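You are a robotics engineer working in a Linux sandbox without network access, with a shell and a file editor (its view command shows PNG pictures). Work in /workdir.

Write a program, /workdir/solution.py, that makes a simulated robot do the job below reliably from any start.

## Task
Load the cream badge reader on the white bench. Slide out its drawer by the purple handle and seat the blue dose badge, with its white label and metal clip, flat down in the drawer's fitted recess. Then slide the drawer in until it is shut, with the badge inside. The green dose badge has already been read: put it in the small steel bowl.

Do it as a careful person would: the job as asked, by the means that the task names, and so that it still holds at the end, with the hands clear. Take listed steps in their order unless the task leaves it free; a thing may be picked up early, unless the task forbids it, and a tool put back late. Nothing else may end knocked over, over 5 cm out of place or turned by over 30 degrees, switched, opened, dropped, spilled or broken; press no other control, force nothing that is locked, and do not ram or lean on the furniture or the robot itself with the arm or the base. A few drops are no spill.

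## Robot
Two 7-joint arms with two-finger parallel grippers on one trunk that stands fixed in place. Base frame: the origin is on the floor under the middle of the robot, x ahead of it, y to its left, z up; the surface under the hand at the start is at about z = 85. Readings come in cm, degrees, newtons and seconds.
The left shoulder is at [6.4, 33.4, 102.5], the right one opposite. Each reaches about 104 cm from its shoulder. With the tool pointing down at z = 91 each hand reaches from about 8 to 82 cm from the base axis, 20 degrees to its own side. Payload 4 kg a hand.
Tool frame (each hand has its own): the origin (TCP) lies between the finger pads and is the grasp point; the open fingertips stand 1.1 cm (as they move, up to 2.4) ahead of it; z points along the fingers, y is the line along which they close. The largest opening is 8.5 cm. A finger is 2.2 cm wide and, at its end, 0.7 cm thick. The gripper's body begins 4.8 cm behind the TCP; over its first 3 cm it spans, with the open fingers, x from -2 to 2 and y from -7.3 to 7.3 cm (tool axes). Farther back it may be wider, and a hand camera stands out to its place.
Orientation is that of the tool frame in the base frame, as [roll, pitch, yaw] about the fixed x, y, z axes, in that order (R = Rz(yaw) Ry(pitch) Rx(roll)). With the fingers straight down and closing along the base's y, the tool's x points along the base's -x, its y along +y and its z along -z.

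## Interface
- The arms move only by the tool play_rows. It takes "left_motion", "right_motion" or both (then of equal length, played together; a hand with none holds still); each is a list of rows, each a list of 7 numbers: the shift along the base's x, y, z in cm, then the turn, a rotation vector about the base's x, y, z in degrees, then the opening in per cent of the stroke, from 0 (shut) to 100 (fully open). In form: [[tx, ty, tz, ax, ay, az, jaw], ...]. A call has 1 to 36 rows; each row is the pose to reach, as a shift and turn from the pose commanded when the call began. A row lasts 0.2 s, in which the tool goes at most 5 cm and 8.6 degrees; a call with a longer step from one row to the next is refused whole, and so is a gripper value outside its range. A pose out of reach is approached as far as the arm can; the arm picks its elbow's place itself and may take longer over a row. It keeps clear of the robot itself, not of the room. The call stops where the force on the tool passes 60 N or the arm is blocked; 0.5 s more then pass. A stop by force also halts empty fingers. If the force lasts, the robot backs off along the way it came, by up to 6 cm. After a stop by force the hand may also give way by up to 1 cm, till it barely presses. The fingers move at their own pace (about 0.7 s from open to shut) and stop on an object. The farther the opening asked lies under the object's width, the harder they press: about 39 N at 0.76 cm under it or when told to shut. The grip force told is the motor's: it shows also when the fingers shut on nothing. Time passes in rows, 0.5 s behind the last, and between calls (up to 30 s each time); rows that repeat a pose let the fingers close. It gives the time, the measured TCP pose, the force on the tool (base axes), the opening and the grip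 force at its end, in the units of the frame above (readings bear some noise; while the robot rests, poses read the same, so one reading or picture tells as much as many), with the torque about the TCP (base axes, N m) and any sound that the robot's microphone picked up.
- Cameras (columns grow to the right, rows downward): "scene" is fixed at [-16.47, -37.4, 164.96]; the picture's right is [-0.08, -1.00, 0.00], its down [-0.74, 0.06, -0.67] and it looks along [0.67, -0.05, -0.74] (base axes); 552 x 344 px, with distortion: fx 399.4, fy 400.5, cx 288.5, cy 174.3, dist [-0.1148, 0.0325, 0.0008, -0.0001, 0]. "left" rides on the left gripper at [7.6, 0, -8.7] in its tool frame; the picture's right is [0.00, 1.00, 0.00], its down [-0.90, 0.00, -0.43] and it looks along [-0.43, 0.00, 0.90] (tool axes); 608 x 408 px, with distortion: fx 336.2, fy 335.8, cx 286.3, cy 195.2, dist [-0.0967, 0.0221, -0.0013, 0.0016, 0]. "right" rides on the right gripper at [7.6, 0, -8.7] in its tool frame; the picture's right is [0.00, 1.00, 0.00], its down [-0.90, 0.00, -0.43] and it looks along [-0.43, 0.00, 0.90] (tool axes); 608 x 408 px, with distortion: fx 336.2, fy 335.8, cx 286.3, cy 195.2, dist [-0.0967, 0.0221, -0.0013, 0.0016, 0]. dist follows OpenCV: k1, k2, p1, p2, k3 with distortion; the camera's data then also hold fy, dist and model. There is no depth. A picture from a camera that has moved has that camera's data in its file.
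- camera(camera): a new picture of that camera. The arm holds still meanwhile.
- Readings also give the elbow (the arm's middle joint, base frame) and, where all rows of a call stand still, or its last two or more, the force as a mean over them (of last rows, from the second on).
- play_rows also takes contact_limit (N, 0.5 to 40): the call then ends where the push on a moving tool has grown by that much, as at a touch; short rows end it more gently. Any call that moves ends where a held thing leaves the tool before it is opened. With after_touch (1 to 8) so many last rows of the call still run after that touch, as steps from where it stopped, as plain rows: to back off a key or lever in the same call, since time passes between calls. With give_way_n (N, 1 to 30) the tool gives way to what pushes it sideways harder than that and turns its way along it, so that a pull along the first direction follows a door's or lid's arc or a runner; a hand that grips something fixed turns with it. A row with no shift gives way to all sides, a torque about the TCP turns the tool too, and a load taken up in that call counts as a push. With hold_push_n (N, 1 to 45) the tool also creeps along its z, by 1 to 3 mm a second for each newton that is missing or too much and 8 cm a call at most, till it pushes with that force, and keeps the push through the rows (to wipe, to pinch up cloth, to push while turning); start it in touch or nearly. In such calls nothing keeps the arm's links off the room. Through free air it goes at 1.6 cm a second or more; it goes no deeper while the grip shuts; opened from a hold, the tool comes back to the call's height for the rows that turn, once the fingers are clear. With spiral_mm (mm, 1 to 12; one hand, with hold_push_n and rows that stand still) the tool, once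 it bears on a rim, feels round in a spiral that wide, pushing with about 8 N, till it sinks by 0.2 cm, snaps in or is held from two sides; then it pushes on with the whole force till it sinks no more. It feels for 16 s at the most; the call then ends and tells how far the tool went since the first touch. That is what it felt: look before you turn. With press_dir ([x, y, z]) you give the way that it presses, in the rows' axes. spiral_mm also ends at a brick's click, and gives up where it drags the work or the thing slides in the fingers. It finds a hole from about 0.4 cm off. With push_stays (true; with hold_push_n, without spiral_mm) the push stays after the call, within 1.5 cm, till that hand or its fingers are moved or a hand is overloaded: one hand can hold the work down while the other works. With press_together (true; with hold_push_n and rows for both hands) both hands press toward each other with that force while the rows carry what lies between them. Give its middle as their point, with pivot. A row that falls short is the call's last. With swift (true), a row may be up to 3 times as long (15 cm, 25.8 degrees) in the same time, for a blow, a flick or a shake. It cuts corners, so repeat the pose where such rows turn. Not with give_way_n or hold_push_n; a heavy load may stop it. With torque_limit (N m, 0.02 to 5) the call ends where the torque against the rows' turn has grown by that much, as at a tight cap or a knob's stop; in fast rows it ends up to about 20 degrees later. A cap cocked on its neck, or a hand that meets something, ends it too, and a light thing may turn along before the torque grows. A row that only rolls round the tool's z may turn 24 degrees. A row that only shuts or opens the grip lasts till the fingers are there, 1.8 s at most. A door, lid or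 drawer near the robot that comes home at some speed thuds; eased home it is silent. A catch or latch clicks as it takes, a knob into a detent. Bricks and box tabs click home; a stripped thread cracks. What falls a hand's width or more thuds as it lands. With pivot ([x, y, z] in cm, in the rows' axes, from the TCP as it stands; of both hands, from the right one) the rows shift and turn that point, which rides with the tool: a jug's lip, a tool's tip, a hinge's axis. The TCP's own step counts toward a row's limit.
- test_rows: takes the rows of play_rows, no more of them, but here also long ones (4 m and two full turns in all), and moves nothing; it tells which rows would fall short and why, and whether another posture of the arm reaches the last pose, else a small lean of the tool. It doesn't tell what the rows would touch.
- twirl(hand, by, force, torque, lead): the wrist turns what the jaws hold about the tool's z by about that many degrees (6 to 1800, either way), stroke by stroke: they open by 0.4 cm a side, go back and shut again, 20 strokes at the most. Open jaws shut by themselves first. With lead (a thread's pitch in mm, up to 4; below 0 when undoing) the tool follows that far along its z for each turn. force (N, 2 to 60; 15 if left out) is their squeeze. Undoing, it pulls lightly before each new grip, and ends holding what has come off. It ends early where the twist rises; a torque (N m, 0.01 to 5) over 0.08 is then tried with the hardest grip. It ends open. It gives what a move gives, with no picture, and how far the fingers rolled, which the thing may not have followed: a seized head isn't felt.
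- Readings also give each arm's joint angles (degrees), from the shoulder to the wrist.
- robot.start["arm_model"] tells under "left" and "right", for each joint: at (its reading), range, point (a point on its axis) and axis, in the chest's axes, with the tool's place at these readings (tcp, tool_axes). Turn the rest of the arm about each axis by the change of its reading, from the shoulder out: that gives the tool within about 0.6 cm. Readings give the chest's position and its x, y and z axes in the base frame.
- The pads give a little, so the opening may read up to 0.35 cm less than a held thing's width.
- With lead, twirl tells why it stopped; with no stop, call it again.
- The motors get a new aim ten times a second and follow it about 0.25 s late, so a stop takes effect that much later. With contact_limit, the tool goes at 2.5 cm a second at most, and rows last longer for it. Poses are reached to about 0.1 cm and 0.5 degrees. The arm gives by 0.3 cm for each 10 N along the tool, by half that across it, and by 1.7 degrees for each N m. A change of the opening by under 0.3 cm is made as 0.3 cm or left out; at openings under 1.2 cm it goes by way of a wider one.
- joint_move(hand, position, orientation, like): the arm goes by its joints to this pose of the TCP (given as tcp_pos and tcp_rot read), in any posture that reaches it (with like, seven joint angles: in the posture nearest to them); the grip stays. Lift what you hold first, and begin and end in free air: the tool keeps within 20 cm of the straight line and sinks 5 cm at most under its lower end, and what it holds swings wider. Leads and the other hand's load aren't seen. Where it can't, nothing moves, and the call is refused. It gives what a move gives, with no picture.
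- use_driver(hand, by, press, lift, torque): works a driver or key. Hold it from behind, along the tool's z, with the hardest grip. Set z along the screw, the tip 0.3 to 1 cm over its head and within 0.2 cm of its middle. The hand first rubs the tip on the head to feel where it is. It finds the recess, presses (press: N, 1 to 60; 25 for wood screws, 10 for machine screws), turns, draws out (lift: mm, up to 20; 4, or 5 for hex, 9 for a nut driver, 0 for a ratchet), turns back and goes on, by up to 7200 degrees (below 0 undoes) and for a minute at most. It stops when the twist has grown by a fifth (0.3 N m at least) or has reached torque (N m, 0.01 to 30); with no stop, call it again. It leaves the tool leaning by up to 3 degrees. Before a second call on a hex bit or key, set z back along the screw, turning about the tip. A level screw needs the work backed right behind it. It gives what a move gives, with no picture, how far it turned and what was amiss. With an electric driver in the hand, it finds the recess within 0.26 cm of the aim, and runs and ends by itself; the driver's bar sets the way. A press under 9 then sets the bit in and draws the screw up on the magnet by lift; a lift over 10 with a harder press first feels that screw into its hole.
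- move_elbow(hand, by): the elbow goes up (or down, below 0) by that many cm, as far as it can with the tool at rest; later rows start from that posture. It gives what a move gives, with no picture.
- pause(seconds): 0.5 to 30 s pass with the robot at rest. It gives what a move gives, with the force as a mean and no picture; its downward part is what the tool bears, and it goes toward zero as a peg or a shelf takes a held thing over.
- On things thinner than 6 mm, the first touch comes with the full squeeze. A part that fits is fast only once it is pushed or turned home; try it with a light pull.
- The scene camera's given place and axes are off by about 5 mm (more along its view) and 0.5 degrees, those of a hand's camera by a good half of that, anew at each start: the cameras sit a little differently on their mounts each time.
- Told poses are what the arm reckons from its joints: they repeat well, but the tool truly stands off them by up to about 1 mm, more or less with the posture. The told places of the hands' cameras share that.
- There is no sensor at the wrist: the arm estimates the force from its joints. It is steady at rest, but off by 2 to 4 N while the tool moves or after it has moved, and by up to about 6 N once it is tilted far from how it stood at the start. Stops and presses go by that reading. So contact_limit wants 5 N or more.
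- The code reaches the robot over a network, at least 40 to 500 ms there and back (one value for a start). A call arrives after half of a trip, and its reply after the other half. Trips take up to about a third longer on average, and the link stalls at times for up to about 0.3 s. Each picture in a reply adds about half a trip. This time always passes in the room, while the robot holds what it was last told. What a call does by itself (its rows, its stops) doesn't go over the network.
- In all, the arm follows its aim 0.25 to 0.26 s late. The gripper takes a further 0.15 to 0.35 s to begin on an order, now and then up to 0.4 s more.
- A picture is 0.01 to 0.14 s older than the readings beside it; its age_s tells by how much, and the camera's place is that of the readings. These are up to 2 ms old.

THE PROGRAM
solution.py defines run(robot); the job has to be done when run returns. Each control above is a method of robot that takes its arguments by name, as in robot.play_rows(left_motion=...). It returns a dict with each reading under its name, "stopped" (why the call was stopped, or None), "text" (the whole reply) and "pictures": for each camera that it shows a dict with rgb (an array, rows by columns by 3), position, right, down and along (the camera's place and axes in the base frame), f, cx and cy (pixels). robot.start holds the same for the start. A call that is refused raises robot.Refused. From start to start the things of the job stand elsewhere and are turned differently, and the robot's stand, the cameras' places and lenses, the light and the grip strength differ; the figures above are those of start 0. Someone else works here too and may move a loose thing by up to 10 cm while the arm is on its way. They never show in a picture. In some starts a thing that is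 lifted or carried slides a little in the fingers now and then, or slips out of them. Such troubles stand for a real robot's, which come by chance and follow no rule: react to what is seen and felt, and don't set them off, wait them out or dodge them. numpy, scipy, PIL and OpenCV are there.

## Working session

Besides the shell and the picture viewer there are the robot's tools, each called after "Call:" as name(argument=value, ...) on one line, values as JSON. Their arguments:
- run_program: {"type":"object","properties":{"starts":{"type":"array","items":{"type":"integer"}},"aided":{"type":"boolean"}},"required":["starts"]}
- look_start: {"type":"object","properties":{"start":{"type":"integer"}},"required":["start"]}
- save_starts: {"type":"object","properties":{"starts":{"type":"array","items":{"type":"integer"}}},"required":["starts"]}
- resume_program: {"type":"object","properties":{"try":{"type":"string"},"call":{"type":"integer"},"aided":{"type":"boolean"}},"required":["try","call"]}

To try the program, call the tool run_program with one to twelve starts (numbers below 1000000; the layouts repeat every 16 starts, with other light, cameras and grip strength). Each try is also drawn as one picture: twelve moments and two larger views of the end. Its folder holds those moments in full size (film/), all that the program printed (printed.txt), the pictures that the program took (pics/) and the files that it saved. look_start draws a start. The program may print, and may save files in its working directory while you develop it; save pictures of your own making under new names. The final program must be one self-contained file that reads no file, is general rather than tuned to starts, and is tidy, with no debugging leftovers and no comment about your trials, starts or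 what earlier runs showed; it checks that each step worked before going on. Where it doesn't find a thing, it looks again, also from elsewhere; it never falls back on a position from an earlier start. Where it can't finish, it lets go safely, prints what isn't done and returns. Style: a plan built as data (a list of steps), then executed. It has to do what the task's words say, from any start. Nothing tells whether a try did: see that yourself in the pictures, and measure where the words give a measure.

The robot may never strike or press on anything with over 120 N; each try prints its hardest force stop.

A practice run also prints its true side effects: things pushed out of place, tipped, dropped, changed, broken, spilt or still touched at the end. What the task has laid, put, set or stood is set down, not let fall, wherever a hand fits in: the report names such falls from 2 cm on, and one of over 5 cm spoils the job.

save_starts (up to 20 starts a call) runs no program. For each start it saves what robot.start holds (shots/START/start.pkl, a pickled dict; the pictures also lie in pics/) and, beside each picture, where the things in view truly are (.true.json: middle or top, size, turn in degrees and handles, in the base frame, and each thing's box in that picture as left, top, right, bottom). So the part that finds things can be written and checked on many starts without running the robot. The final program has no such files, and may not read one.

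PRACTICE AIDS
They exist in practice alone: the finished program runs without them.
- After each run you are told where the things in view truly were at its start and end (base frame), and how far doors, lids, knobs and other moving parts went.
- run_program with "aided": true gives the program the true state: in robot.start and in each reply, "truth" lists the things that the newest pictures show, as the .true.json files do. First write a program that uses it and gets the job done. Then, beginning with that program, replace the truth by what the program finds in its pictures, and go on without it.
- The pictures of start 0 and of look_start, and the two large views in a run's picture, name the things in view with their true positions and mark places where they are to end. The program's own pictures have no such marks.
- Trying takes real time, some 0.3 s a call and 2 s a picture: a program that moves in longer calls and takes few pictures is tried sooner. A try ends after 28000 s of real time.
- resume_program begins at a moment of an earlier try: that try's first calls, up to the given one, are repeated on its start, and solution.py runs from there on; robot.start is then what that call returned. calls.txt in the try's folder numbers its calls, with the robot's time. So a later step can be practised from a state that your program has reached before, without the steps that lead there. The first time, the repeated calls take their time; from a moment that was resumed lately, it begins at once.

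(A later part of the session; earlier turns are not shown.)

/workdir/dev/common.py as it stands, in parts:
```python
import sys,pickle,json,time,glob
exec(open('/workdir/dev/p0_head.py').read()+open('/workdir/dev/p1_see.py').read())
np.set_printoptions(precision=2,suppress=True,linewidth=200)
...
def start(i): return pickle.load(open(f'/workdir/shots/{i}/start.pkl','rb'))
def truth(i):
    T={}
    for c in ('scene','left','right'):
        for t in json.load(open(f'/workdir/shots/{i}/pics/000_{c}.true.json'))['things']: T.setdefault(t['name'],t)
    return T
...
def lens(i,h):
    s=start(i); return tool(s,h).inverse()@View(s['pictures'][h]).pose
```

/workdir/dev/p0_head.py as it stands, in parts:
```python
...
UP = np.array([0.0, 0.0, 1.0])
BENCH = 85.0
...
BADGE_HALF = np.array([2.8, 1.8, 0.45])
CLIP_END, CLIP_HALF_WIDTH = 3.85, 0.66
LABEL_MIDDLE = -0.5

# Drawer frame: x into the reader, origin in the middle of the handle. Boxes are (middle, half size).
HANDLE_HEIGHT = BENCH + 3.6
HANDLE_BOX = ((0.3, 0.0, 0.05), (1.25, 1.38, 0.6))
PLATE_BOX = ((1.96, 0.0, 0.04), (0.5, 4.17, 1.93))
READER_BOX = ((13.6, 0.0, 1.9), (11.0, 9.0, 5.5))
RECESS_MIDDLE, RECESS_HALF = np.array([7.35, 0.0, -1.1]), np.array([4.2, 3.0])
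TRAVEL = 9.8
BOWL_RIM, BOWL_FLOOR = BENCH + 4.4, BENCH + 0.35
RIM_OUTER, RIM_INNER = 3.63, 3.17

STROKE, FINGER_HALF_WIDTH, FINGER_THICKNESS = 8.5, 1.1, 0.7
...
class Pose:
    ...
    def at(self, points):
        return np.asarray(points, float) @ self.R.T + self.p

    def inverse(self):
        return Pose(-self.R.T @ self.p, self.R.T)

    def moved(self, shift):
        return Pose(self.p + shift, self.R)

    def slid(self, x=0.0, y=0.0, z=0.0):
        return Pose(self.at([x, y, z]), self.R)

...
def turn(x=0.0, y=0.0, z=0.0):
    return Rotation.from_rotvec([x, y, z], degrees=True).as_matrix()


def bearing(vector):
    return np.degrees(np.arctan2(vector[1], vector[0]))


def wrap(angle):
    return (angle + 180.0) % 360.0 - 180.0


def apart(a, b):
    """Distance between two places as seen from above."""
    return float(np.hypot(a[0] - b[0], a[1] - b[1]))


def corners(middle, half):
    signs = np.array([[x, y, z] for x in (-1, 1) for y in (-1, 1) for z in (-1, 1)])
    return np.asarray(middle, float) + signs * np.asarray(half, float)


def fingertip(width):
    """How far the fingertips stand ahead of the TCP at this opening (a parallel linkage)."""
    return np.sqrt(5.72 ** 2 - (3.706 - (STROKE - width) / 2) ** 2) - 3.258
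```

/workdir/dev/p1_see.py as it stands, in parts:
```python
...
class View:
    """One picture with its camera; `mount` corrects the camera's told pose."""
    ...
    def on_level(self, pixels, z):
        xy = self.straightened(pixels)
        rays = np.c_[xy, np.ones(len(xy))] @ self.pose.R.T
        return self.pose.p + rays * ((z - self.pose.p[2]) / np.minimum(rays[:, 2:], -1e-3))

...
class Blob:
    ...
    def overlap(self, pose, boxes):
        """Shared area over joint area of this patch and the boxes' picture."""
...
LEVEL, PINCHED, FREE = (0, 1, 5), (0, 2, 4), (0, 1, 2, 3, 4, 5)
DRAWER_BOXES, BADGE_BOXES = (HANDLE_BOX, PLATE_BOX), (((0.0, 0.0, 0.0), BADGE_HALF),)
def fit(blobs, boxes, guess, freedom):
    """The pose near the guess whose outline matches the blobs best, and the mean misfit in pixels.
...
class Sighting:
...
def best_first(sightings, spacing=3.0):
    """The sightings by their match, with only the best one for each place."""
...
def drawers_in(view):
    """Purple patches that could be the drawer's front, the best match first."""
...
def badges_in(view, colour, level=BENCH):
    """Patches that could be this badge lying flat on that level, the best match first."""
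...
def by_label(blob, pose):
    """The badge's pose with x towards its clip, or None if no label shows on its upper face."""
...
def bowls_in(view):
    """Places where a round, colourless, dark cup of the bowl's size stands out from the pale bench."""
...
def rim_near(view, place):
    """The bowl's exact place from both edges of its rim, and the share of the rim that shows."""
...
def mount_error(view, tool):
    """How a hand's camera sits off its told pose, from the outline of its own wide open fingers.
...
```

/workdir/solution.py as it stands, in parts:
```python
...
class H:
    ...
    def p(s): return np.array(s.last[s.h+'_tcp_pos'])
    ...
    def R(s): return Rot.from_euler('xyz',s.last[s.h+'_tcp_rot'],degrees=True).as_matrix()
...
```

```bash
cd /workdir; cat > dev/p2_arm.py <<'EOF'

# ---------------------------------------------------------------- moving

class Trouble(Exception):
    """A step did not go as intended."""


def aim(heading, lean):
    """Fingers down with the camera on the side of `heading`, their tips leaning that way."""
    return turn(z=heading) @ turn(y=-lean) @ turn(x=180)


def between(a, b, swing, share):
    """The pose part way from a to b, the heading turning by `swing` in all."""
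    first, last = (turn(z=-pose.heading) @ pose.R for pose in (a, b))
    lean = Rotation.from_matrix(last @ first.T).as_rotvec(degrees=True)
    return Pose(a.p + share * (b.p - a.p), turn(z=a.heading + share * swing) @ turn(*(share * lean)) @ first)


def turn_between(a, b):
    return Rotation.from_matrix(b.R @ a.R.T).as_rotvec(degrees=True)


class Arm:
    def __init__(self, robot, name):
        self.robot, self.name, self.reading = robot, name, robot.start
        model = robot.start["arm_model"][name]
        chest = Pose(np.array(robot.start["chest position"]), np.array(robot.start["chest axes"]).T)
        joints = chest.at(model["point"])
        self.shoulder = np.r_[joints[0, :2], joints[1, 2]]
        self.upper_arm, self.forearm, self.hand = np.linalg.norm(
            np.diff([joints[1], joints[3], joints[5], chest.at(model["tcp"])], axis=0), axis=1)
        self.roll_sense = -np.sign(np.dot(model["axis"][6], model["tool_axes"][2]))
        self.opening, self.parked = STROKE, False
        self.lens = self.pose.inverse() @ View(robot.start["pictures"][name]).pose
        self.mount, self.mount_share = Pose(np.zeros(3), np.eye(3)), 0.7

    @property
    def pose(self):
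        rotation = Rotation.from_euler("xyz", self.reading[self.name + "_tcp_rot"], degrees=True)
        return Pose(np.array(self.reading[self.name + "_tcp_pos"], float), rotation.as_matrix())

    @property
    def width(self):
        return self.reading[self.name + "_width"]

    def look(self, picture=None):
        """A view from the hand's camera, whose mount is calibrated whenever the open fingers show well."""
        view = View(picture or self.robot.camera(camera=self.name)["pictures"][self.name])
        view.tool = view.pose @ self.lens.inverse()
        if self.width > STROKE - 0.1 and self.mount_share < 0.97:
            mount, share = mount_error(view, view.tool)
            if share > self.mount_share:
                self.mount, self.mount_share = mount, share
        view.pose = view.pose @ self.mount
        return view

    def side_of(self, place):
        return bearing(place - self.shoulder)

    def strain(self, *poses):
        """How awkward the worst of these poses is for the arm; infinite if one is out of reach."""
        worst = 0.0
        for pose in poses:
            wrist = pose.at([0, 0, -self.hand]) - self.shoulder
            reach, radius = np.linalg.norm(wrist), max(np.hypot(*wrist[:2]), 0.1)
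            if not 26 < reach < self.upper_arm + self.forearm - 0.6:
                return np.inf
            rise = np.arctan2(wrist[2], radius) + np.arccos(
                (self.upper_arm ** 2 + reach ** 2 - self.forearm ** 2) / (2 * self.upper_arm * reach))
            elbow = self.upper_arm * np.r_[np.cos(rise) * wrist[:2] / radius, np.sin(rise)]
            bend = np.degrees(np.arccos(np.clip((wrist - elbow) @ pose.R[:, 2] / self.forearm, -1, 1)))
            twist = abs(wrap(pose.heading - self.side_of(pose.p)))
            excess = [(reach - 67) / 2.5, (36 - reach) / 5, (24 - radius) / 6, (bend - 100) / 6, (20 - bend) / 20,
                      (twist - 90) / 30]
            worst = max(worst, float((np.maximum(excess, 0) ** 2).sum()))
        return worst

    def legs(self, path):
        """The path from here as (from, to, swing), turning the way that the wrist allows."""
        here, legs = self.pose, []
        twist = wrap(here.heading - self.side_of(here.p))
        if abs(twist) > 135 and twist * self.roll_sense * self.reading[self.name + "_joint angles"][6] < 0:
            twist -= 360 * np.sign(twist)
        for goal in path:
            sweep = wrap(self.side_of(goal.p) - self.side_of(here.p))
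            swing = wrap(goal.heading - here.heading)
            if abs(swing) > 45:
                swing = wrap(goal.heading - self.side_of(goal.p)) - twist + sweep
            count = int(np.ceil(max(abs(swing) / 125, np.linalg.norm(goal.p - here.p) / 70, 1)))
            stops = [between(here, goal, swing, i / count) for i in range(count + 1)]
            legs += [(a, b, swing / count) for a, b in zip(stops, stops[1:])]
            here, twist = goal, twist + swing - sweep
        return legs

    def rows(self, poses):
        here, rows, last = self.pose, [], np.zeros(3)
        for pose in poses:
            vector = turn_between(here, pose)
            other = vector * (1 - 360 / max(np.linalg.norm(vector), 1e-6))
            last = min(vector, other, key=lambda candidate: np.linalg.norm(candidate - last))
            rows.append([float(v) for v in (*(pose.p - here.p), *last, 100 * self.opening / STROKE)])
        return rows

    def reaches(self, path):
        poses = []
        for a, b, swing in self.legs(path):
            count = int(np.ceil(max(np.linalg.norm(turn_between(a, b)) / 40, 1)))
            poses += [between(a, b, swing, i / count) for i in range(1, count + 1)]
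        try:
            return "short" not in self.robot.test_rows(**{self.name + "_motion": self.rows(poses)})["text"]
        except self.robot.Refused:
            return False

    def play(self, poses, **options):
        self.parked = False
        self.reading = self.robot.play_rows(**{self.name + "_motion": self.rows(poses)}, **options)
        return self.reading["stopped"]

    def follow(self, *path):
        """Move through free air, easing in and out of each leg."""
        for _, goal, swing in self.legs(path):
            here = self.pose
            swing += wrap(goal.heading - here.heading - swing)
            size = max(np.linalg.norm(goal.p - here.p) / 4.0, np.linalg.norm(turn_between(here, goal)) / 7.0)
            shares = np.linspace(0, 1, int(np.ceil(1.5 * size)) + 3)[1:]
            stopped = self.play([between(here, goal, swing, s * s * (3 - 2 * s)) for s in shares] + [goal])
            if stopped:
                raise Trouble(stopped)
            if np.linalg.norm(self.pose.p - goal.p) > 1.0 or np.linalg.norm(turn_between(self.pose, goal)) > 4:
                raise Trouble(f"the {self.name} arm fell short")

    def creep(self, goal, step, **options):
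        """Move slowly in a straight line, near things or in touch; tells how far short it stopped."""
        here = self.pose
        count = int(np.clip(np.ceil(np.linalg.norm(goal.p - here.p) / step), 1, 35))
        swing = wrap(goal.heading - here.heading)
        self.play([between(here, goal, swing, i / count) for i in range(1, count + 1)] + [goal], **options)
        return float(np.linalg.norm(goal.p - self.pose.p))

    def grip(self, opening):
        self.opening = opening
        self.play([self.pose] * 3)

    def route(self, goal):
        """The way to a goal: direct if it is close by, else above everything on the bench."""
        here = self.pose
        if apart(here.p, goal.p) < 6 and abs(wrap(goal.heading - here.heading)) < 30:
            return [goal]
        above = [pose.moved(UP * (CLEAR_HEIGHT - pose.p[2])) for pose in (here, goal) if pose.p[2] < CLEAR_HEIGHT - 2]
        return above + [goal]

    def travel(self, choices):
        """Take the empty hand to the first pose of the cheapest choice whose poses can all be reached.

        A choice is (cost, poses, note); the note of the one taken is returned.
        """
        ranked = sorted(((cost + self.strain(*poses), poses, note) for cost, poses, note in choices),
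                        key=lambda choice: choice[0])
        ranked = [choice for choice in ranked if np.isfinite(choice[0])][:10]
        self.opening = STROKE
        for fresh_posture in (False, True):
            if fresh_posture and ranked:
                self.unwind()
            for _, poses, note in ranked:
                way = self.route(poses[0])
                if self.reaches(way + list(poses[1:])):
                    self.follow(*way)
                    return note
        raise Trouble(f"the {self.name} arm cannot reach there")

    def unwind(self):
        """Bring the arm into a plain posture, elbow up and wrist in the middle of its range."""
        self.follow(self.pose.slid(z=-3).moved(UP * max(CLEAR_HEIGHT - self.pose.p[2], 0)))
        side = self.side_of(self.pose.p)
        place = np.r_[self.shoulder[:2] + 42 * turn(z=side)[:2, 0], BENCH + 30]
        first_joint = side * np.sign(self.robot.start["arm_model"][self.name]["axis"][0][2])
        self.reading = self.robot.joint_move(hand=self.name, position=place.tolist(), orientation=[180.0, 0.0, float(side)],
                                             like=[float(first_joint), 15.0, 0.0, 80.0, 0.0, 85.0, 0.0])

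    def look_at(self, target, distance, heading=None, lean=25):
        """Look at a place from that far, with about this heading and lean."""
        heading = self.side_of(target) if heading is None else heading
        choices = []
        for swing in (0, -20, 20, -45, 45, -90, 90):
            for other_lean in (0, 12, 25, 40, 55):
                tool = Pose(np.zeros(3), aim(heading + swing, other_lean))
                sighted = (tool @ self.lens).at([0, -0.15 * distance, distance])
                cost = (swing / 45) ** 2 + ((other_lean - lean) / 20) ** 2
                choices.append((cost, [tool.moved(target - sighted)], None))
        self.travel(choices)
        return self.look()

    def park(self):
        """Draw the hand back to its own side, clear of the bench and of the other arm."""
        if not self.parked:
            place = np.r_[self.shoulder[:2] + (28, 9 * np.sign(self.shoulder[1])), BENCH + 30]
            self.travel([(swing / 90, [Pose(place, aim(self.side_of(place) + sense * swing, 0))], None)
                         for swing in (0, 60, 120) for sense in (-1, 1)])
            self.parked = True

EOF
cat > dev/p3_job.py <<'EOF'

# ---------------------------------------------------------------- grasps and clearances

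def pinch(lean, along, backwards):
    """The tool in the badge's frame, gripping its long sides with the fingertips just above its underside."""
    flip = Pose(np.zeros(3), turn(z=180 * backwards))
    tool = Pose(np.zeros(3), aim(0, lean))
    lowest_corner = tool.at([-FINGER_HALF_WIDTH, 0, fingertip(2 * BADGE_HALF[1])])
    return flip @ tool.moved(np.array([along, 0, 0.12 - BADGE_HALF[2]]) - lowest_corner)


def handle_grip(lean):
    """The tool in the drawer's frame, gripping the handle's sides just short of the front plate."""
    tool = Pose(np.zeros(3), aim(0, lean))
    foremost_corner = tool.at([FINGER_HALF_WIDTH, 0, fingertip(HANDLE_WIDTH)])
    return tool.moved(np.array([1.15, 0, 0.1]) - foremost_corner)


def lattice(middle, half, count=3):
    axes = [np.linspace(m - h, m + h, count) for m, h in zip(middle, half)]
    return np.stack(np.meshgrid(*axes), axis=-1).reshape(-1, 3)


def finger_points(width):
    """Points on both fingers in the tool frame: the pads and the thicker links behind them."""
    y, tip = (width + FINGER_THICKNESS) / 2, fingertip(width)
    one = np.vstack([lattice((0, y, tip - 1.0), (FINGER_HALF_WIDTH, FINGER_THICKNESS / 2, 1.0), 5),
                     lattice((0, y + 0.5, tip - 2.4), (0.8, 0.4, 1.2)),
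                     lattice((0, y + 1.5, tip - 4.8), (1.4, 1.5, 1.2))])
    return np.vstack([one, one * [1, -1, 1]])


def hand_points(width):
    return np.vstack([finger_points(width), lattice((0, 0, -6.3), (2, 6.5, 1.5), 5),
                      lattice((0, 0, -14), (4.2, 4.2, 5)), lattice((8.2, 0, -10), (2.4, 2.4, 2))])


def clearance(points, obstacles):
    """The least gap between the points and obstacles, each (pose, middle, half size) of a box."""
    gaps = [(np.abs(pose.inverse().at(points) - middle) - half).max(axis=1).min() for pose, middle, half in obstacles]
    return min(gaps, default=np.inf)


def bowl_boxes(place):
    """Two crossed pairs of boxes that together stand for the round bowl."""
    return [(Pose(place, turn(z=angle)), (0, 0, -2.2), (3.45, 1.45, 2.2)) for angle in (0, 45, 90, 135)]


def stood_in_bowl(bowl, heading, held):
    """The tool's pose with the held badge standing steeply in the bowl, and its gap to the wall."""
    lower_end_is_clip = held.R[:, 0] @ [1, 0, 1] > 0
    badge = Pose(np.zeros(3), turn(y=STANDING_PITCH) @ turn(z=0 if lower_end_is_clip else 180))
    if held.R[:, 2] @ [1, 0, -1] < 0:
        badge = badge @ Pose(np.zeros(3), turn(x=180))
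    tool = badge @ held.inverse()
    solid = badge.at(np.vstack([lattice((0, 0, 0), BADGE_HALF, 9), lattice(*CLIP_BOX)]))
    points = np.vstack([solid, tool.at(finger_points(RELEASE_WIDTH))]) - solid[:, 2].min() * UP
    depth = BOWL_RIM - BOWL_FLOOR
    points = points[points[:, 2] < depth + 0.2]
    wall = FLOOR_RADIUS + (RIM_INNER - FLOOR_RADIUS) * points[:, 2] / depth
    gap, shift = max(((wall - np.hypot(points[:, 0] + x, points[:, 1])).min(), x) for x in np.arange(-3, 3, 0.05))
    floor = Pose(np.r_[bowl[:2], BOWL_FLOOR - solid[:, 2].min()], turn(z=heading))
    return floor.slid(x=shift) @ tool, gap


# ---------------------------------------------------------------- the job

class Job:
    def __init__(self, robot):
        self.robot = robot
        self.arms = [Arm(robot, name) for name in ("left", "right")]
        self.first_views = [View(robot.start["pictures"]["scene"])]
        self.first_views += [arm.look(robot.start["pictures"][arm.name]) for arm in self.arms]
        self.arm = None
        self.shut = self.drawer = self.bowl = None
        self.last_seen = {}
        self.carried = None

    # ---- choosing an arm and finding things

    def nearest_arm(self, *places):
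        def effort(arm):
            return max(apart(arm.shoulder, place) for place in places) - 6 * (arm is self.arm)
        return min(self.arms, key=effort)

    def use(self, arm):
        for other in self.arms:
            if other is not arm:
                other.park()
        self.arm = arm
        return arm

    def scene(self):
        return View(self.robot.camera(camera="scene")["pictures"]["scene"])

    def outlooks(self):
        """Ever more views of the bench: the scene now, the first pictures, then sweeps with the hands."""
        if self.arm is not None:
            yield self.scene()
        yield from self.first_views
        for arm in self.arms:
            arm.park()
        yield self.scene()
        for arm in self.arms[::-1]:
            for side in (0, -45, 45):
                target = np.r_[arm.shoulder[:2] + 55 * turn(z=side)[:2, 0], BENCH]
                try:
                    yield self.use(arm).look_at(target, 45, lean=40)
                except Trouble as trouble:
                    print("A view was left out:", trouble)

    def search(self, name, spot, inspect):
        """Inspect likely places closely until the thing is confirmed, beginning where it was last seen."""
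        def places():
            if name in self.last_seen:
                yield self.last_seen[name]
            for view in self.outlooks():
                yield from (seen.pose for seen in spot(view)[:2])

        tried = []
        for place in places():
            if all(apart(place.p, other.p) > 4 for other in tried):
                tried.append(place)
                found = inspect(place)
                if found is not None:
                    self.last_seen[name] = found
                    return found
        raise Trouble(f"the {name} was not found")

    def obstacles(self, view, colour):
        """Boxes for the reader and for what else the view shows near this badge."""
        boxes = []
        if self.drawer is not None:
            boxes += [(self.shut, *READER_BOX)] + [(self.drawer, *box) for box in DRAWER_BOXES]
        for seen in badges_in(view, "green" if colour == "blue" else "blue"):
            boxes += [(seen.pose, *BADGE_BOXES[0])] * (seen.match > 0.6)
        bowls = [seen.pose.p for seen in bowls_in(view) if seen.match > 0.35]
        for place in bowls or ([] if self.bowl is None else [self.bowl]):
            boxes += bowl_boxes(place)
        return boxes

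    # ---- the drawer

    def find_drawer(self):
        def inspect(guess):
            arm = self.use(self.nearest_arm(guess.p))
            found = drawers_in(arm.look_at(guess.p, 28, guess.heading, lean=40))
            return found[0].pose if found and found[0].match > 0.85 else None

        self.drawer = self.shut = self.search(
            "drawer", lambda view: [seen for seen in drawers_in(view) if seen.match > 0.55], inspect)

    def measure_drawer(self, view, expected):
        """The drawer's pose near the expected one, or None if it does not show clearly."""
        poses = [(fit([blob], DRAWER_BOXES, expected, LEVEL)[0], blob) for blob in view.blobs("purple")
                 if blob.area > 1500]
        found = best_first([Sighting(pose, blob.overlap(pose, DRAWER_BOXES)) for pose, blob in poses])
        return found[0].pose if found and found[0].match > 0.88 else None

    def note_drawer(self, view, expected):
        found = self.measure_drawer(view, expected)
        if found is None:
            found = self.measure_drawer(self.arm.look_at(expected.p, 28, expected.heading, lean=40), expected)
        if found is None:
            raise Trouble("the drawer's front does not show")
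        self.drawer = found

    def drawn_out(self):
        return -self.shut.inverse().at(self.drawer.p)[0]

    def take_handle(self):
        """Grip the handle in a way that serves for the drawer's whole travel; gives that grip."""
        arm = self.use(self.nearest_arm(self.shut.p))
        ends = [self.drawer, self.shut, self.shut.slid(x=-TRAVEL)]
        choices = []
        for lean in range(30, 75, 5):
            grip = handle_grip(lean)
            poses = [(ends[0] @ grip).slid(z=-5)] + [end @ grip for end in ends] + [(ends[2] @ grip).slid(z=-5)]
            choices.append((((lean - 45) / 20) ** 2, poses, grip))
        grip = arm.travel(choices)
        unopened = self.drawer is self.shut
        self.note_drawer(arm.look(), self.drawer)
        if unopened:
            self.shut = self.drawer
        arm.opening = HANDLE_WIDTH + 1.8
        arm.follow((self.drawer @ grip).slid(z=-3))
        if arm.creep(self.drawer @ grip, 0.4, contact_limit=10) > 0.5:
            raise Trouble("the fingers met something on the way to the handle")
        arm.grip(0.0)
        if abs(arm.width - HANDLE_WIDTH) > 0.45:
            raise Trouble("the fingers missed the handle")
        return grip

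    def leave_handle(self, grip):
        arm = self.arm
        expected = arm.pose @ grip.inverse()
        arm.grip(HANDLE_WIDTH + 1.8)
        arm.follow(arm.pose.slid(z=-5))
        arm.grip(STROKE)
        self.note_drawer(arm.look(), Pose(np.r_[expected.p[:2], HANDLE_HEIGHT], self.drawer.R))

    def slide_out(self):
        grip = self.take_handle()
        arm, inwards = self.arm, self.drawer.R[:, 0]
        goal = arm.pose.moved(-inwards * (TRAVEL - self.drawn_out()))
        if TRAVEL - self.drawn_out() > 2:
            arm.creep(goal.moved(inwards * 1.5), 0.5, give_way_n=6)
        arm.creep(arm.pose.moved(inwards * ((goal.p - arm.pose.p) @ inwards)), 0.25, contact_limit=15)
        self.leave_handle(grip)

    def is_out(self):
        return self.drawn_out() > TRAVEL - 0.8

    def slide_in(self):
        grip = self.take_handle()
        arm, inwards = self.arm, self.drawer.R[:, 0]
        home = arm.pose.moved(inwards * self.drawn_out())

        def left():
            return (home.p - arm.pose.p) @ inwards

        if left() > 1.5:
            arm.creep(arm.pose.moved(inwards * (left() - 1.0)), 0.45, give_way_n=6)
        for push in (12, 25, 40):
            arm.creep(arm.pose.moved(inwards * (left() + 0.25 + 0.025 * push)), 0.12, contact_limit=push)
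            if left() < 0.1:
                break
        self.leave_handle(grip)

    def is_shut(self):
        return self.drawn_out() < 0.15

    # ---- badges

    def flat_badge(self, view, colour):
        """The badge if the view shows it whole and lying flat on the bench."""
        for seen in badges_in(view, colour)[:1]:
            if seen.match > 0.88 and seen.blob.whole:
                return by_label(seen.blob, seen.pose)

    def find_badge(self, colour, arm_for):
        def inspect(guess):
            for _ in range(2):
                self.view = self.use(arm_for(guess.p)).look_at(guess.p, 27)
                found = self.flat_badge(self.view, colour)
                glimpses = [seen for seen in badges_in(self.view, colour) if seen.match > 0.3]
                if found is not None or not glimpses:
                    return found
                guess = glimpses[0].pose

        return self.search(colour + " badge", lambda view: [seen for seen in badges_in(view, colour) if seen.match > 0.5],
                           inspect)

    def pick_up(self, colour, badge, ways):
        """Pick the badge up in the best of the ways, each (cost, pinch, onward poses); gives that way."""
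        arm = self.arm
        obstacles, choices = self.obstacles(self.view, colour), []
        for way in ways:
            cost, grasp, onward = way
            tool = badge @ grasp
            gap = min(clearance(tool.moved(UP * rise).at(hand_points(PICK_WIDTH)), obstacles) for rise in (0, 2, 4))
            if gap > -0.2:
                poses = [tool.moved(UP * 5), tool, tool.moved(UP * LIFT), *onward]
                choices.append((cost + 4 * max(1.0 - gap, 0), poses, way))
        way = arm.travel(choices)
        seen = self.flat_badge(arm.look(), colour)
        if seen is None or apart(seen.p, badge.p) > 1.0 or np.linalg.norm(turn_between(seen, badge)) > 10:
            raise Trouble(f"the {colour} badge is no longer where it was")
        tool = seen @ way[1]
        arm.opening = PICK_WIDTH
        arm.follow(tool.moved(UP * 2.5))
        if arm.creep(tool, 0.3, contact_limit=8) > 0.35:
            raise Trouble(f"the fingers met something on the way to the {colour} badge")
        arm.grip(HOLD_WIDTH)
        if not self.holding():
            raise Trouble(f"the fingers missed the {colour} badge")
        self.carried = arm.pose
        arm.follow(arm.pose.moved(UP * LIFT))
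        return way

    def holding(self):
        return abs(self.arm.width - 2 * BADGE_HALF[1]) < 0.35 and self.arm.opening == HOLD_WIDTH

    def in_hand(self, view, colour, expected):
        """The badge's pose in the tool frame."""
        found = []
        for blob in view.blobs(colour) if self.holding() else []:
            for pitch in (0, -25, 25) if blob.area > 2500 else ():
                pose = fit([blob], BADGE_BOXES, view.tool @ expected @ Pose(np.zeros(3), turn(y=pitch)), PINCHED)[0]
                found.append(Sighting(pose, blob.overlap(pose, BADGE_BOXES) - abs(pitch) / 2500))
        found = best_first(found)
        if not found or found[0].match < 0.85:
            raise Trouble(f"the {colour} badge is not in the fingers as it should be")
        return view.tool.inverse() @ found[0].pose

    def set_down(self, tool, slack):
        """Lower the held badge until it touches, then let go and rise."""
        arm = self.arm
        arm.creep(tool.moved(-UP * 0.5), 0.15, contact_limit=7)
        if arm.pose.p[2] - tool.p[2] > slack:
            raise Trouble("the badge met something before it was down")
        self.release()

    def release(self):
        arm = self.arm
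        arm.grip(RELEASE_WIDTH)
        self.carried = None
        arm.creep(arm.pose.moved(UP * 5), 0.6)
        arm.grip(STROKE)

    def seat_of(self, backwards):
        """Where the badge's body lies when it is in the middle of the recess, clip included."""
        seat = self.drawer.slid(*RECESS_MIDDLE).slid(z=BADGE_HALF[2]) @ Pose(np.zeros(3), turn(z=180 * backwards))
        return seat.slid(x=(BADGE_HALF[0] - CLIP_END) / 2)

    def seat_blue(self):
        arm = self.nearest_arm(self.shut.p)
        badge = self.find_badge("blue", lambda place: arm)
        ways = []
        for lean in range(25, 55, 5):
            for backwards in (False, True):
                grasp = pinch(lean, -0.3, backwards)
                above = (self.seat_of(backwards) @ grasp).moved(UP * HOVER)
                onward = [above.moved(-14 * self.drawer.R[:, 0]), above, above.moved(-UP * HOVER)]
                ways.append((((lean - 30) / 12) ** 2, grasp, onward))
        _, grasp, onward = self.pick_up("blue", badge, ways)
        held, backwards = grasp.inverse(), grasp.R[0, 0] < 0
        arm.follow(onward[0])
        view = arm.look()
        self.drawer = self.measure_drawer(view, self.drawer) or self.drawer
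        held = self.in_hand(view, "blue", held)
        arm.follow((self.seat_of(backwards) @ held.inverse()).moved(UP * HOVER))
        arm.follow(arm.pose.moved(UP * (2.0 - HOVER)))
        held = self.in_hand(arm.look(), "blue", held)
        tool = self.seat_of(backwards) @ held.inverse()
        arm.follow(tool.moved(UP * 1.5))
        self.set_down(tool, 0.5)

    def is_seated(self):
        recess = self.drawer.slid(*RECESS_MIDDLE)
        for seen in badges_in(self.arm.look(), "blue", recess.p[2])[:1]:
            badge = by_label(seen.blob, seen.pose)
            if badge is not None and seen.match > 0.9:
                outline = recess.inverse().at(badge.at(np.vstack([corners(*BADGE_BOXES[0]), corners(*CLIP_BOX)])))
                return bool(np.all(np.abs(outline[:, :2]) < RECESS_HALF + 0.1))
        return False

    # ---- the bowl

    def green_hint(self):
        for view in self.first_views:
            for seen in badges_in(view, "green")[:1]:
                if seen.match > 0.75:
                    return [seen.pose.p]
        return []

    def find_bowl(self):
        def inspect(guess):
            arm = self.use(self.nearest_arm(guess.p, *self.green_hint()))
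            for _ in range(2):
                found = bowls_in(arm.look_at(guess.p, 26))
                if not found or found[0].match < 0.15:
                    return None
                if found[0].match > 0.5 and apart(found[0].pose.p, guess.p) < 5:
                    return found[0].pose
                guess = found[0].pose

        self.bowl = self.search("bowl", lambda view: [seen for seen in bowls_in(view) if seen.match > 0.45], inspect).p

    def bowl_green(self):
        badge = self.find_badge("green", lambda place: self.nearest_arm(place, self.bowl))
        arm, ways = self.arm, []
        for lean in (45, 35):
            for backwards in (False, True):
                grasp = pinch(lean, -1.8, backwards)
                tool, gap = stood_in_bowl(np.zeros(3), 0, grasp.inverse())
                for heading in arm.side_of(self.bowl) + np.arange(-150, 151, 30):
                    final = Pose(self.bowl * [1, 1, 0], turn(z=heading)) @ tool
                    swing = abs(wrap(heading - (badge @ grasp).heading))
                    ways.append(((45 - lean) / 10 + 0.7 * (not backwards) + swing / 150, grasp,
                                 [final.moved(UP * BOWL_HOVER), final]))
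        _, grasp, onward = self.pick_up("green", badge, ways)
        heading, held = onward[0].heading, grasp.inverse()
        arm.follow(arm.pose.moved(UP * (onward[0].p[2] - arm.pose.p[2])), onward[0])
        view = arm.look()
        held = self.in_hand(view, "green", held)
        rim = rim_near(view, self.bowl)
        if rim.match < 0.45:
            raise Trouble("the bowl is no longer where it was")
        self.bowl = rim.pose.p
        tool, gap = stood_in_bowl(self.bowl, heading, held)
        arm.follow(tool.moved(UP * (BOWL_RIM - BOWL_FLOOR + 0.5)))
        self.set_down(tool, 1.5)

    def is_in_bowl(self):
        view = self.arm.look_at(self.bowl, 24, self.arm.pose.heading)
        rim = rim_near(view, self.bowl)
        blobs = [blob for blob in view.blobs("green") if blob.area > 600]
        return rim.match > 0.5 and any(apart(view.on_level(blob.middle, BOWL_RIM - 1.5)[0], rim.pose.p) < 1.8
                                       for blob in blobs)

    # ---- ending

    def let_go(self):
        """Put down whatever is held, open the fingers and back away."""
        arm = self.arm
        if arm is None:
            return
        if self.carried is not None and self.holding():
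            arm.follow(arm.pose.moved(UP * max(BENCH + 14 - arm.pose.p[2], 0)), self.carried.moved(UP * LIFT),
                       self.carried.moved(UP * 1.5))
            arm.creep(self.carried, 0.15, contact_limit=7)
            self.release()
        self.carried = None
        if arm.opening < STROKE:
            arm.grip(min(arm.width + 0.6, STROKE))
            arm.creep(arm.pose.slid(z=-5), 0.6)
            arm.grip(STROKE)

    def clear_hands(self):
        for arm in self.arms:
            arm.park()


@dataclass
class Step:
    name: str
    act: callable
    check: callable = None
    needs: str = None
    tries: int = 3


def make_plan(job):
    return [
        Step("find the drawer", job.find_drawer, tries=2),
        Step("slide the drawer out", job.slide_out, job.is_out, needs="find the drawer"),
        Step("seat the blue badge", job.seat_blue, job.is_seated, needs="slide the drawer out", tries=7),
        Step("slide the drawer in", job.slide_in, job.is_shut, needs="seat the blue badge"),
        Step("find the bowl", job.find_bowl, tries=2),
        Step("put the green badge in the bowl", job.bowl_green, job.is_in_bowl, needs="find the bowl", tries=7),
        Step("take the hands clear", job.clear_hands, tries=2),
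    ]


def carry_out(job, step):
    mishaps = (Trouble, job.robot.Refused)
    for _ in range(step.tries):
        try:
            step.act()
            if step.check is None or step.check():
                return True
            print(f"{step.name}: the check failed")
        except mishaps as trouble:
            print(f"{step.name}: {trouble}")
            try:
                job.let_go()
            except mishaps as trouble:
                print(f"letting go: {trouble}")
    return False


def run(robot):
    job, done = Job(robot), []
    plan = make_plan(job)
    for step in plan:
        if step.needs in (None, *done) and carry_out(job, step):
            done.append(step.name)
    undone = [step.name for step in plan if step.name not in done]
    print("Not done: " + "; ".join(undone) if undone else "All done.")
EOF
python3 - <<'EOF'
s=open('/workdir/dev/p0_head.py').read()
s=s.replace("CLIP_END, CLIP_HALF_WIDTH = 3.85, 0.66\n","CLIP_END = 3.85\nCLIP_BOX = ((3.3, 0.0, 0.0), (0.55, 0.66, 0.35))\n")
s=s.replace("HANDLE_HEIGHT = BENCH + 3.6\n","HANDLE_HEIGHT, HANDLE_WIDTH = BENCH + 3.6, 2.8\n")
s=s.replace("RIM_OUTER, RIM_INNER = 3.63, 3.17\n","RIM_OUTER, RIM_INNER, FLOOR_RADIUS = 3.63, 3.17, 2.66\n")
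s=s.replace('HUES = ','''PICK_WIDTH, HOLD_WIDTH, RELEASE_WIDTH = 4.9, 2.9, 4.1
CLEAR_HEIGHT = BENCH + 16
LIFT, HOVER, BOWL_HOVER = 7.0, 4.5, 6.0
STANDING_PITCH = 60

HUES = ''')
open('/workdir/dev/p0_head.py','w').write(s)
EOF
cat > dev/p9_debug.py <<'EOF'


# ---- dev only
import traceback, time as _time
class _Spy:
    def __init__(s, robot):
        s._r=robot; s.start=robot.start; s.Refused=robot.Refused; s.n=0; s.truth={}; s._keep(robot.start)
    def _keep(s,r):
        for t in r.get('truth',[]) or []: s.truth[t['name']]=t
    def __getattr__(s,name):
        f=getattr(s._r,name)
        def g(**kw):
            s.n+=1
            who=[x.name for x in traceback.extract_stack()[:-1] if x.name not in('g','play','carry_out','run','_run','<module>','w')][-3:]
            try: r=f(**kw)
            except s._r.Refused as e:
                print(s.n,name,who,'REFUSED',e); raise
            s._keep(r)
            h='left' if 'left_motion' in kw or kw.get('hand')=='left' else 'right'
            if name in('play_rows','joint_move'):
                extra={k:v for k,v in r.items() if 'sound' in k or 'hear' in k or 'micro' in k}
                print(s.n,h[0],'/'.join(who),'t',r['time'],r[h+'_tcp_pos'],r[h+'_tcp_rot'],'F',r[h+'_contact_force'],'w',r[h+'_width'],r[h+'_grip_force'],'q',[int(x) for x in r[h+'_joint angles']],(r['stopped'] or '')[:110],extra or '')
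            elif name=='test_rows':
                if 'short' in r['text']: print(s.n,'test','/'.join(who),r['text'][:200])
            else:
                print(s.n,name,kw,'/'.join(who),[(t['name'][:6],t['centre'],t.get('yaw'),t.get('tilt'),t.get('now')) for t in r.get('truth',[]) or [] if 'dose' in t['name'] or 'galli' in t['name'] or 'reader drawer' in t['name']])
            return r
        return g
def _show(x):
    if isinstance(x,Pose): return f'Pose({x.p.round(2)},{Rotation.from_matrix(x.R).as_euler("xyz",degrees=True).round(1)})'
    if isinstance(x,Sighting): return f'{_show(x.pose)} m={x.match:.2f}'
    if isinstance(x,(list,tuple)): return '['+', '.join(_show(y) for y in x[:3])+']'
    return str(x)
def _wrap(owner,name):
    f=getattr(owner,name) if owner else globals()[name]
    def w(*a,**k):
        r=f(*a,**k); print('     ',name,'->',_show(r),('expected '+_show(a[3])) if name=='in_hand' else ''); return r
    if owner: setattr(owner,name,w)
    else: globals()[name]=w
for _n in 'measure_drawer flat_badge in_hand is_seated is_in_bowl is_out is_shut search'.split():
    if hasattr(Job,_n): _wrap(Job,_n)
for _n in 'mount_error bowls_in'.split(): _wrap(None,_n)
_run=run
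def run(robot):
    _run(_Spy(robot))
EOF
cat > dev/build.sh <<'EOF'
#!/bin/bash
cd /workdir/dev; cat p0_head.py p1_see.py p2_arm.py p3_job.py "$@" > ../solution.py; python3 -m py_compile ../solution.py && rm -rf ../__pycache__
EOF
chmod +x dev/build.sh; dev/build.sh p9_debug.py; python3 -c "
exec(open('solution.py').read())
for lean in(45,35):
  for b in(False,True):
    t,g=stood_in_bowl(np.zeros(3),0,pinch(lean,-1.8,b).inverse()); print(lean,b,_show(t),g)
print(_show(handle_grip(45)),_show(pinch(30,-.3,False)))
"
```

```text
45 False Pose([-0.32  0.   92.21],[180.  15.   0.]) 0.7707290267784481
45 True Pose([ 0.48  0.   91.35],[180.  15.  -0.]) 0.17834694512480453
35 False Pose([-6.000e-02  0.000e+00  9.189e+01],[180.  25.   0.]) 0.4173955039014272
35 True Pose([ 0.74  0.   91.03],[180.  25.  -0.]) 0.17013278511979069
Pose([-1.32  0.    1.02],[180. -45.   0.]) Pose([-0.51  0.    2.23],[180. -30.   0.])
```

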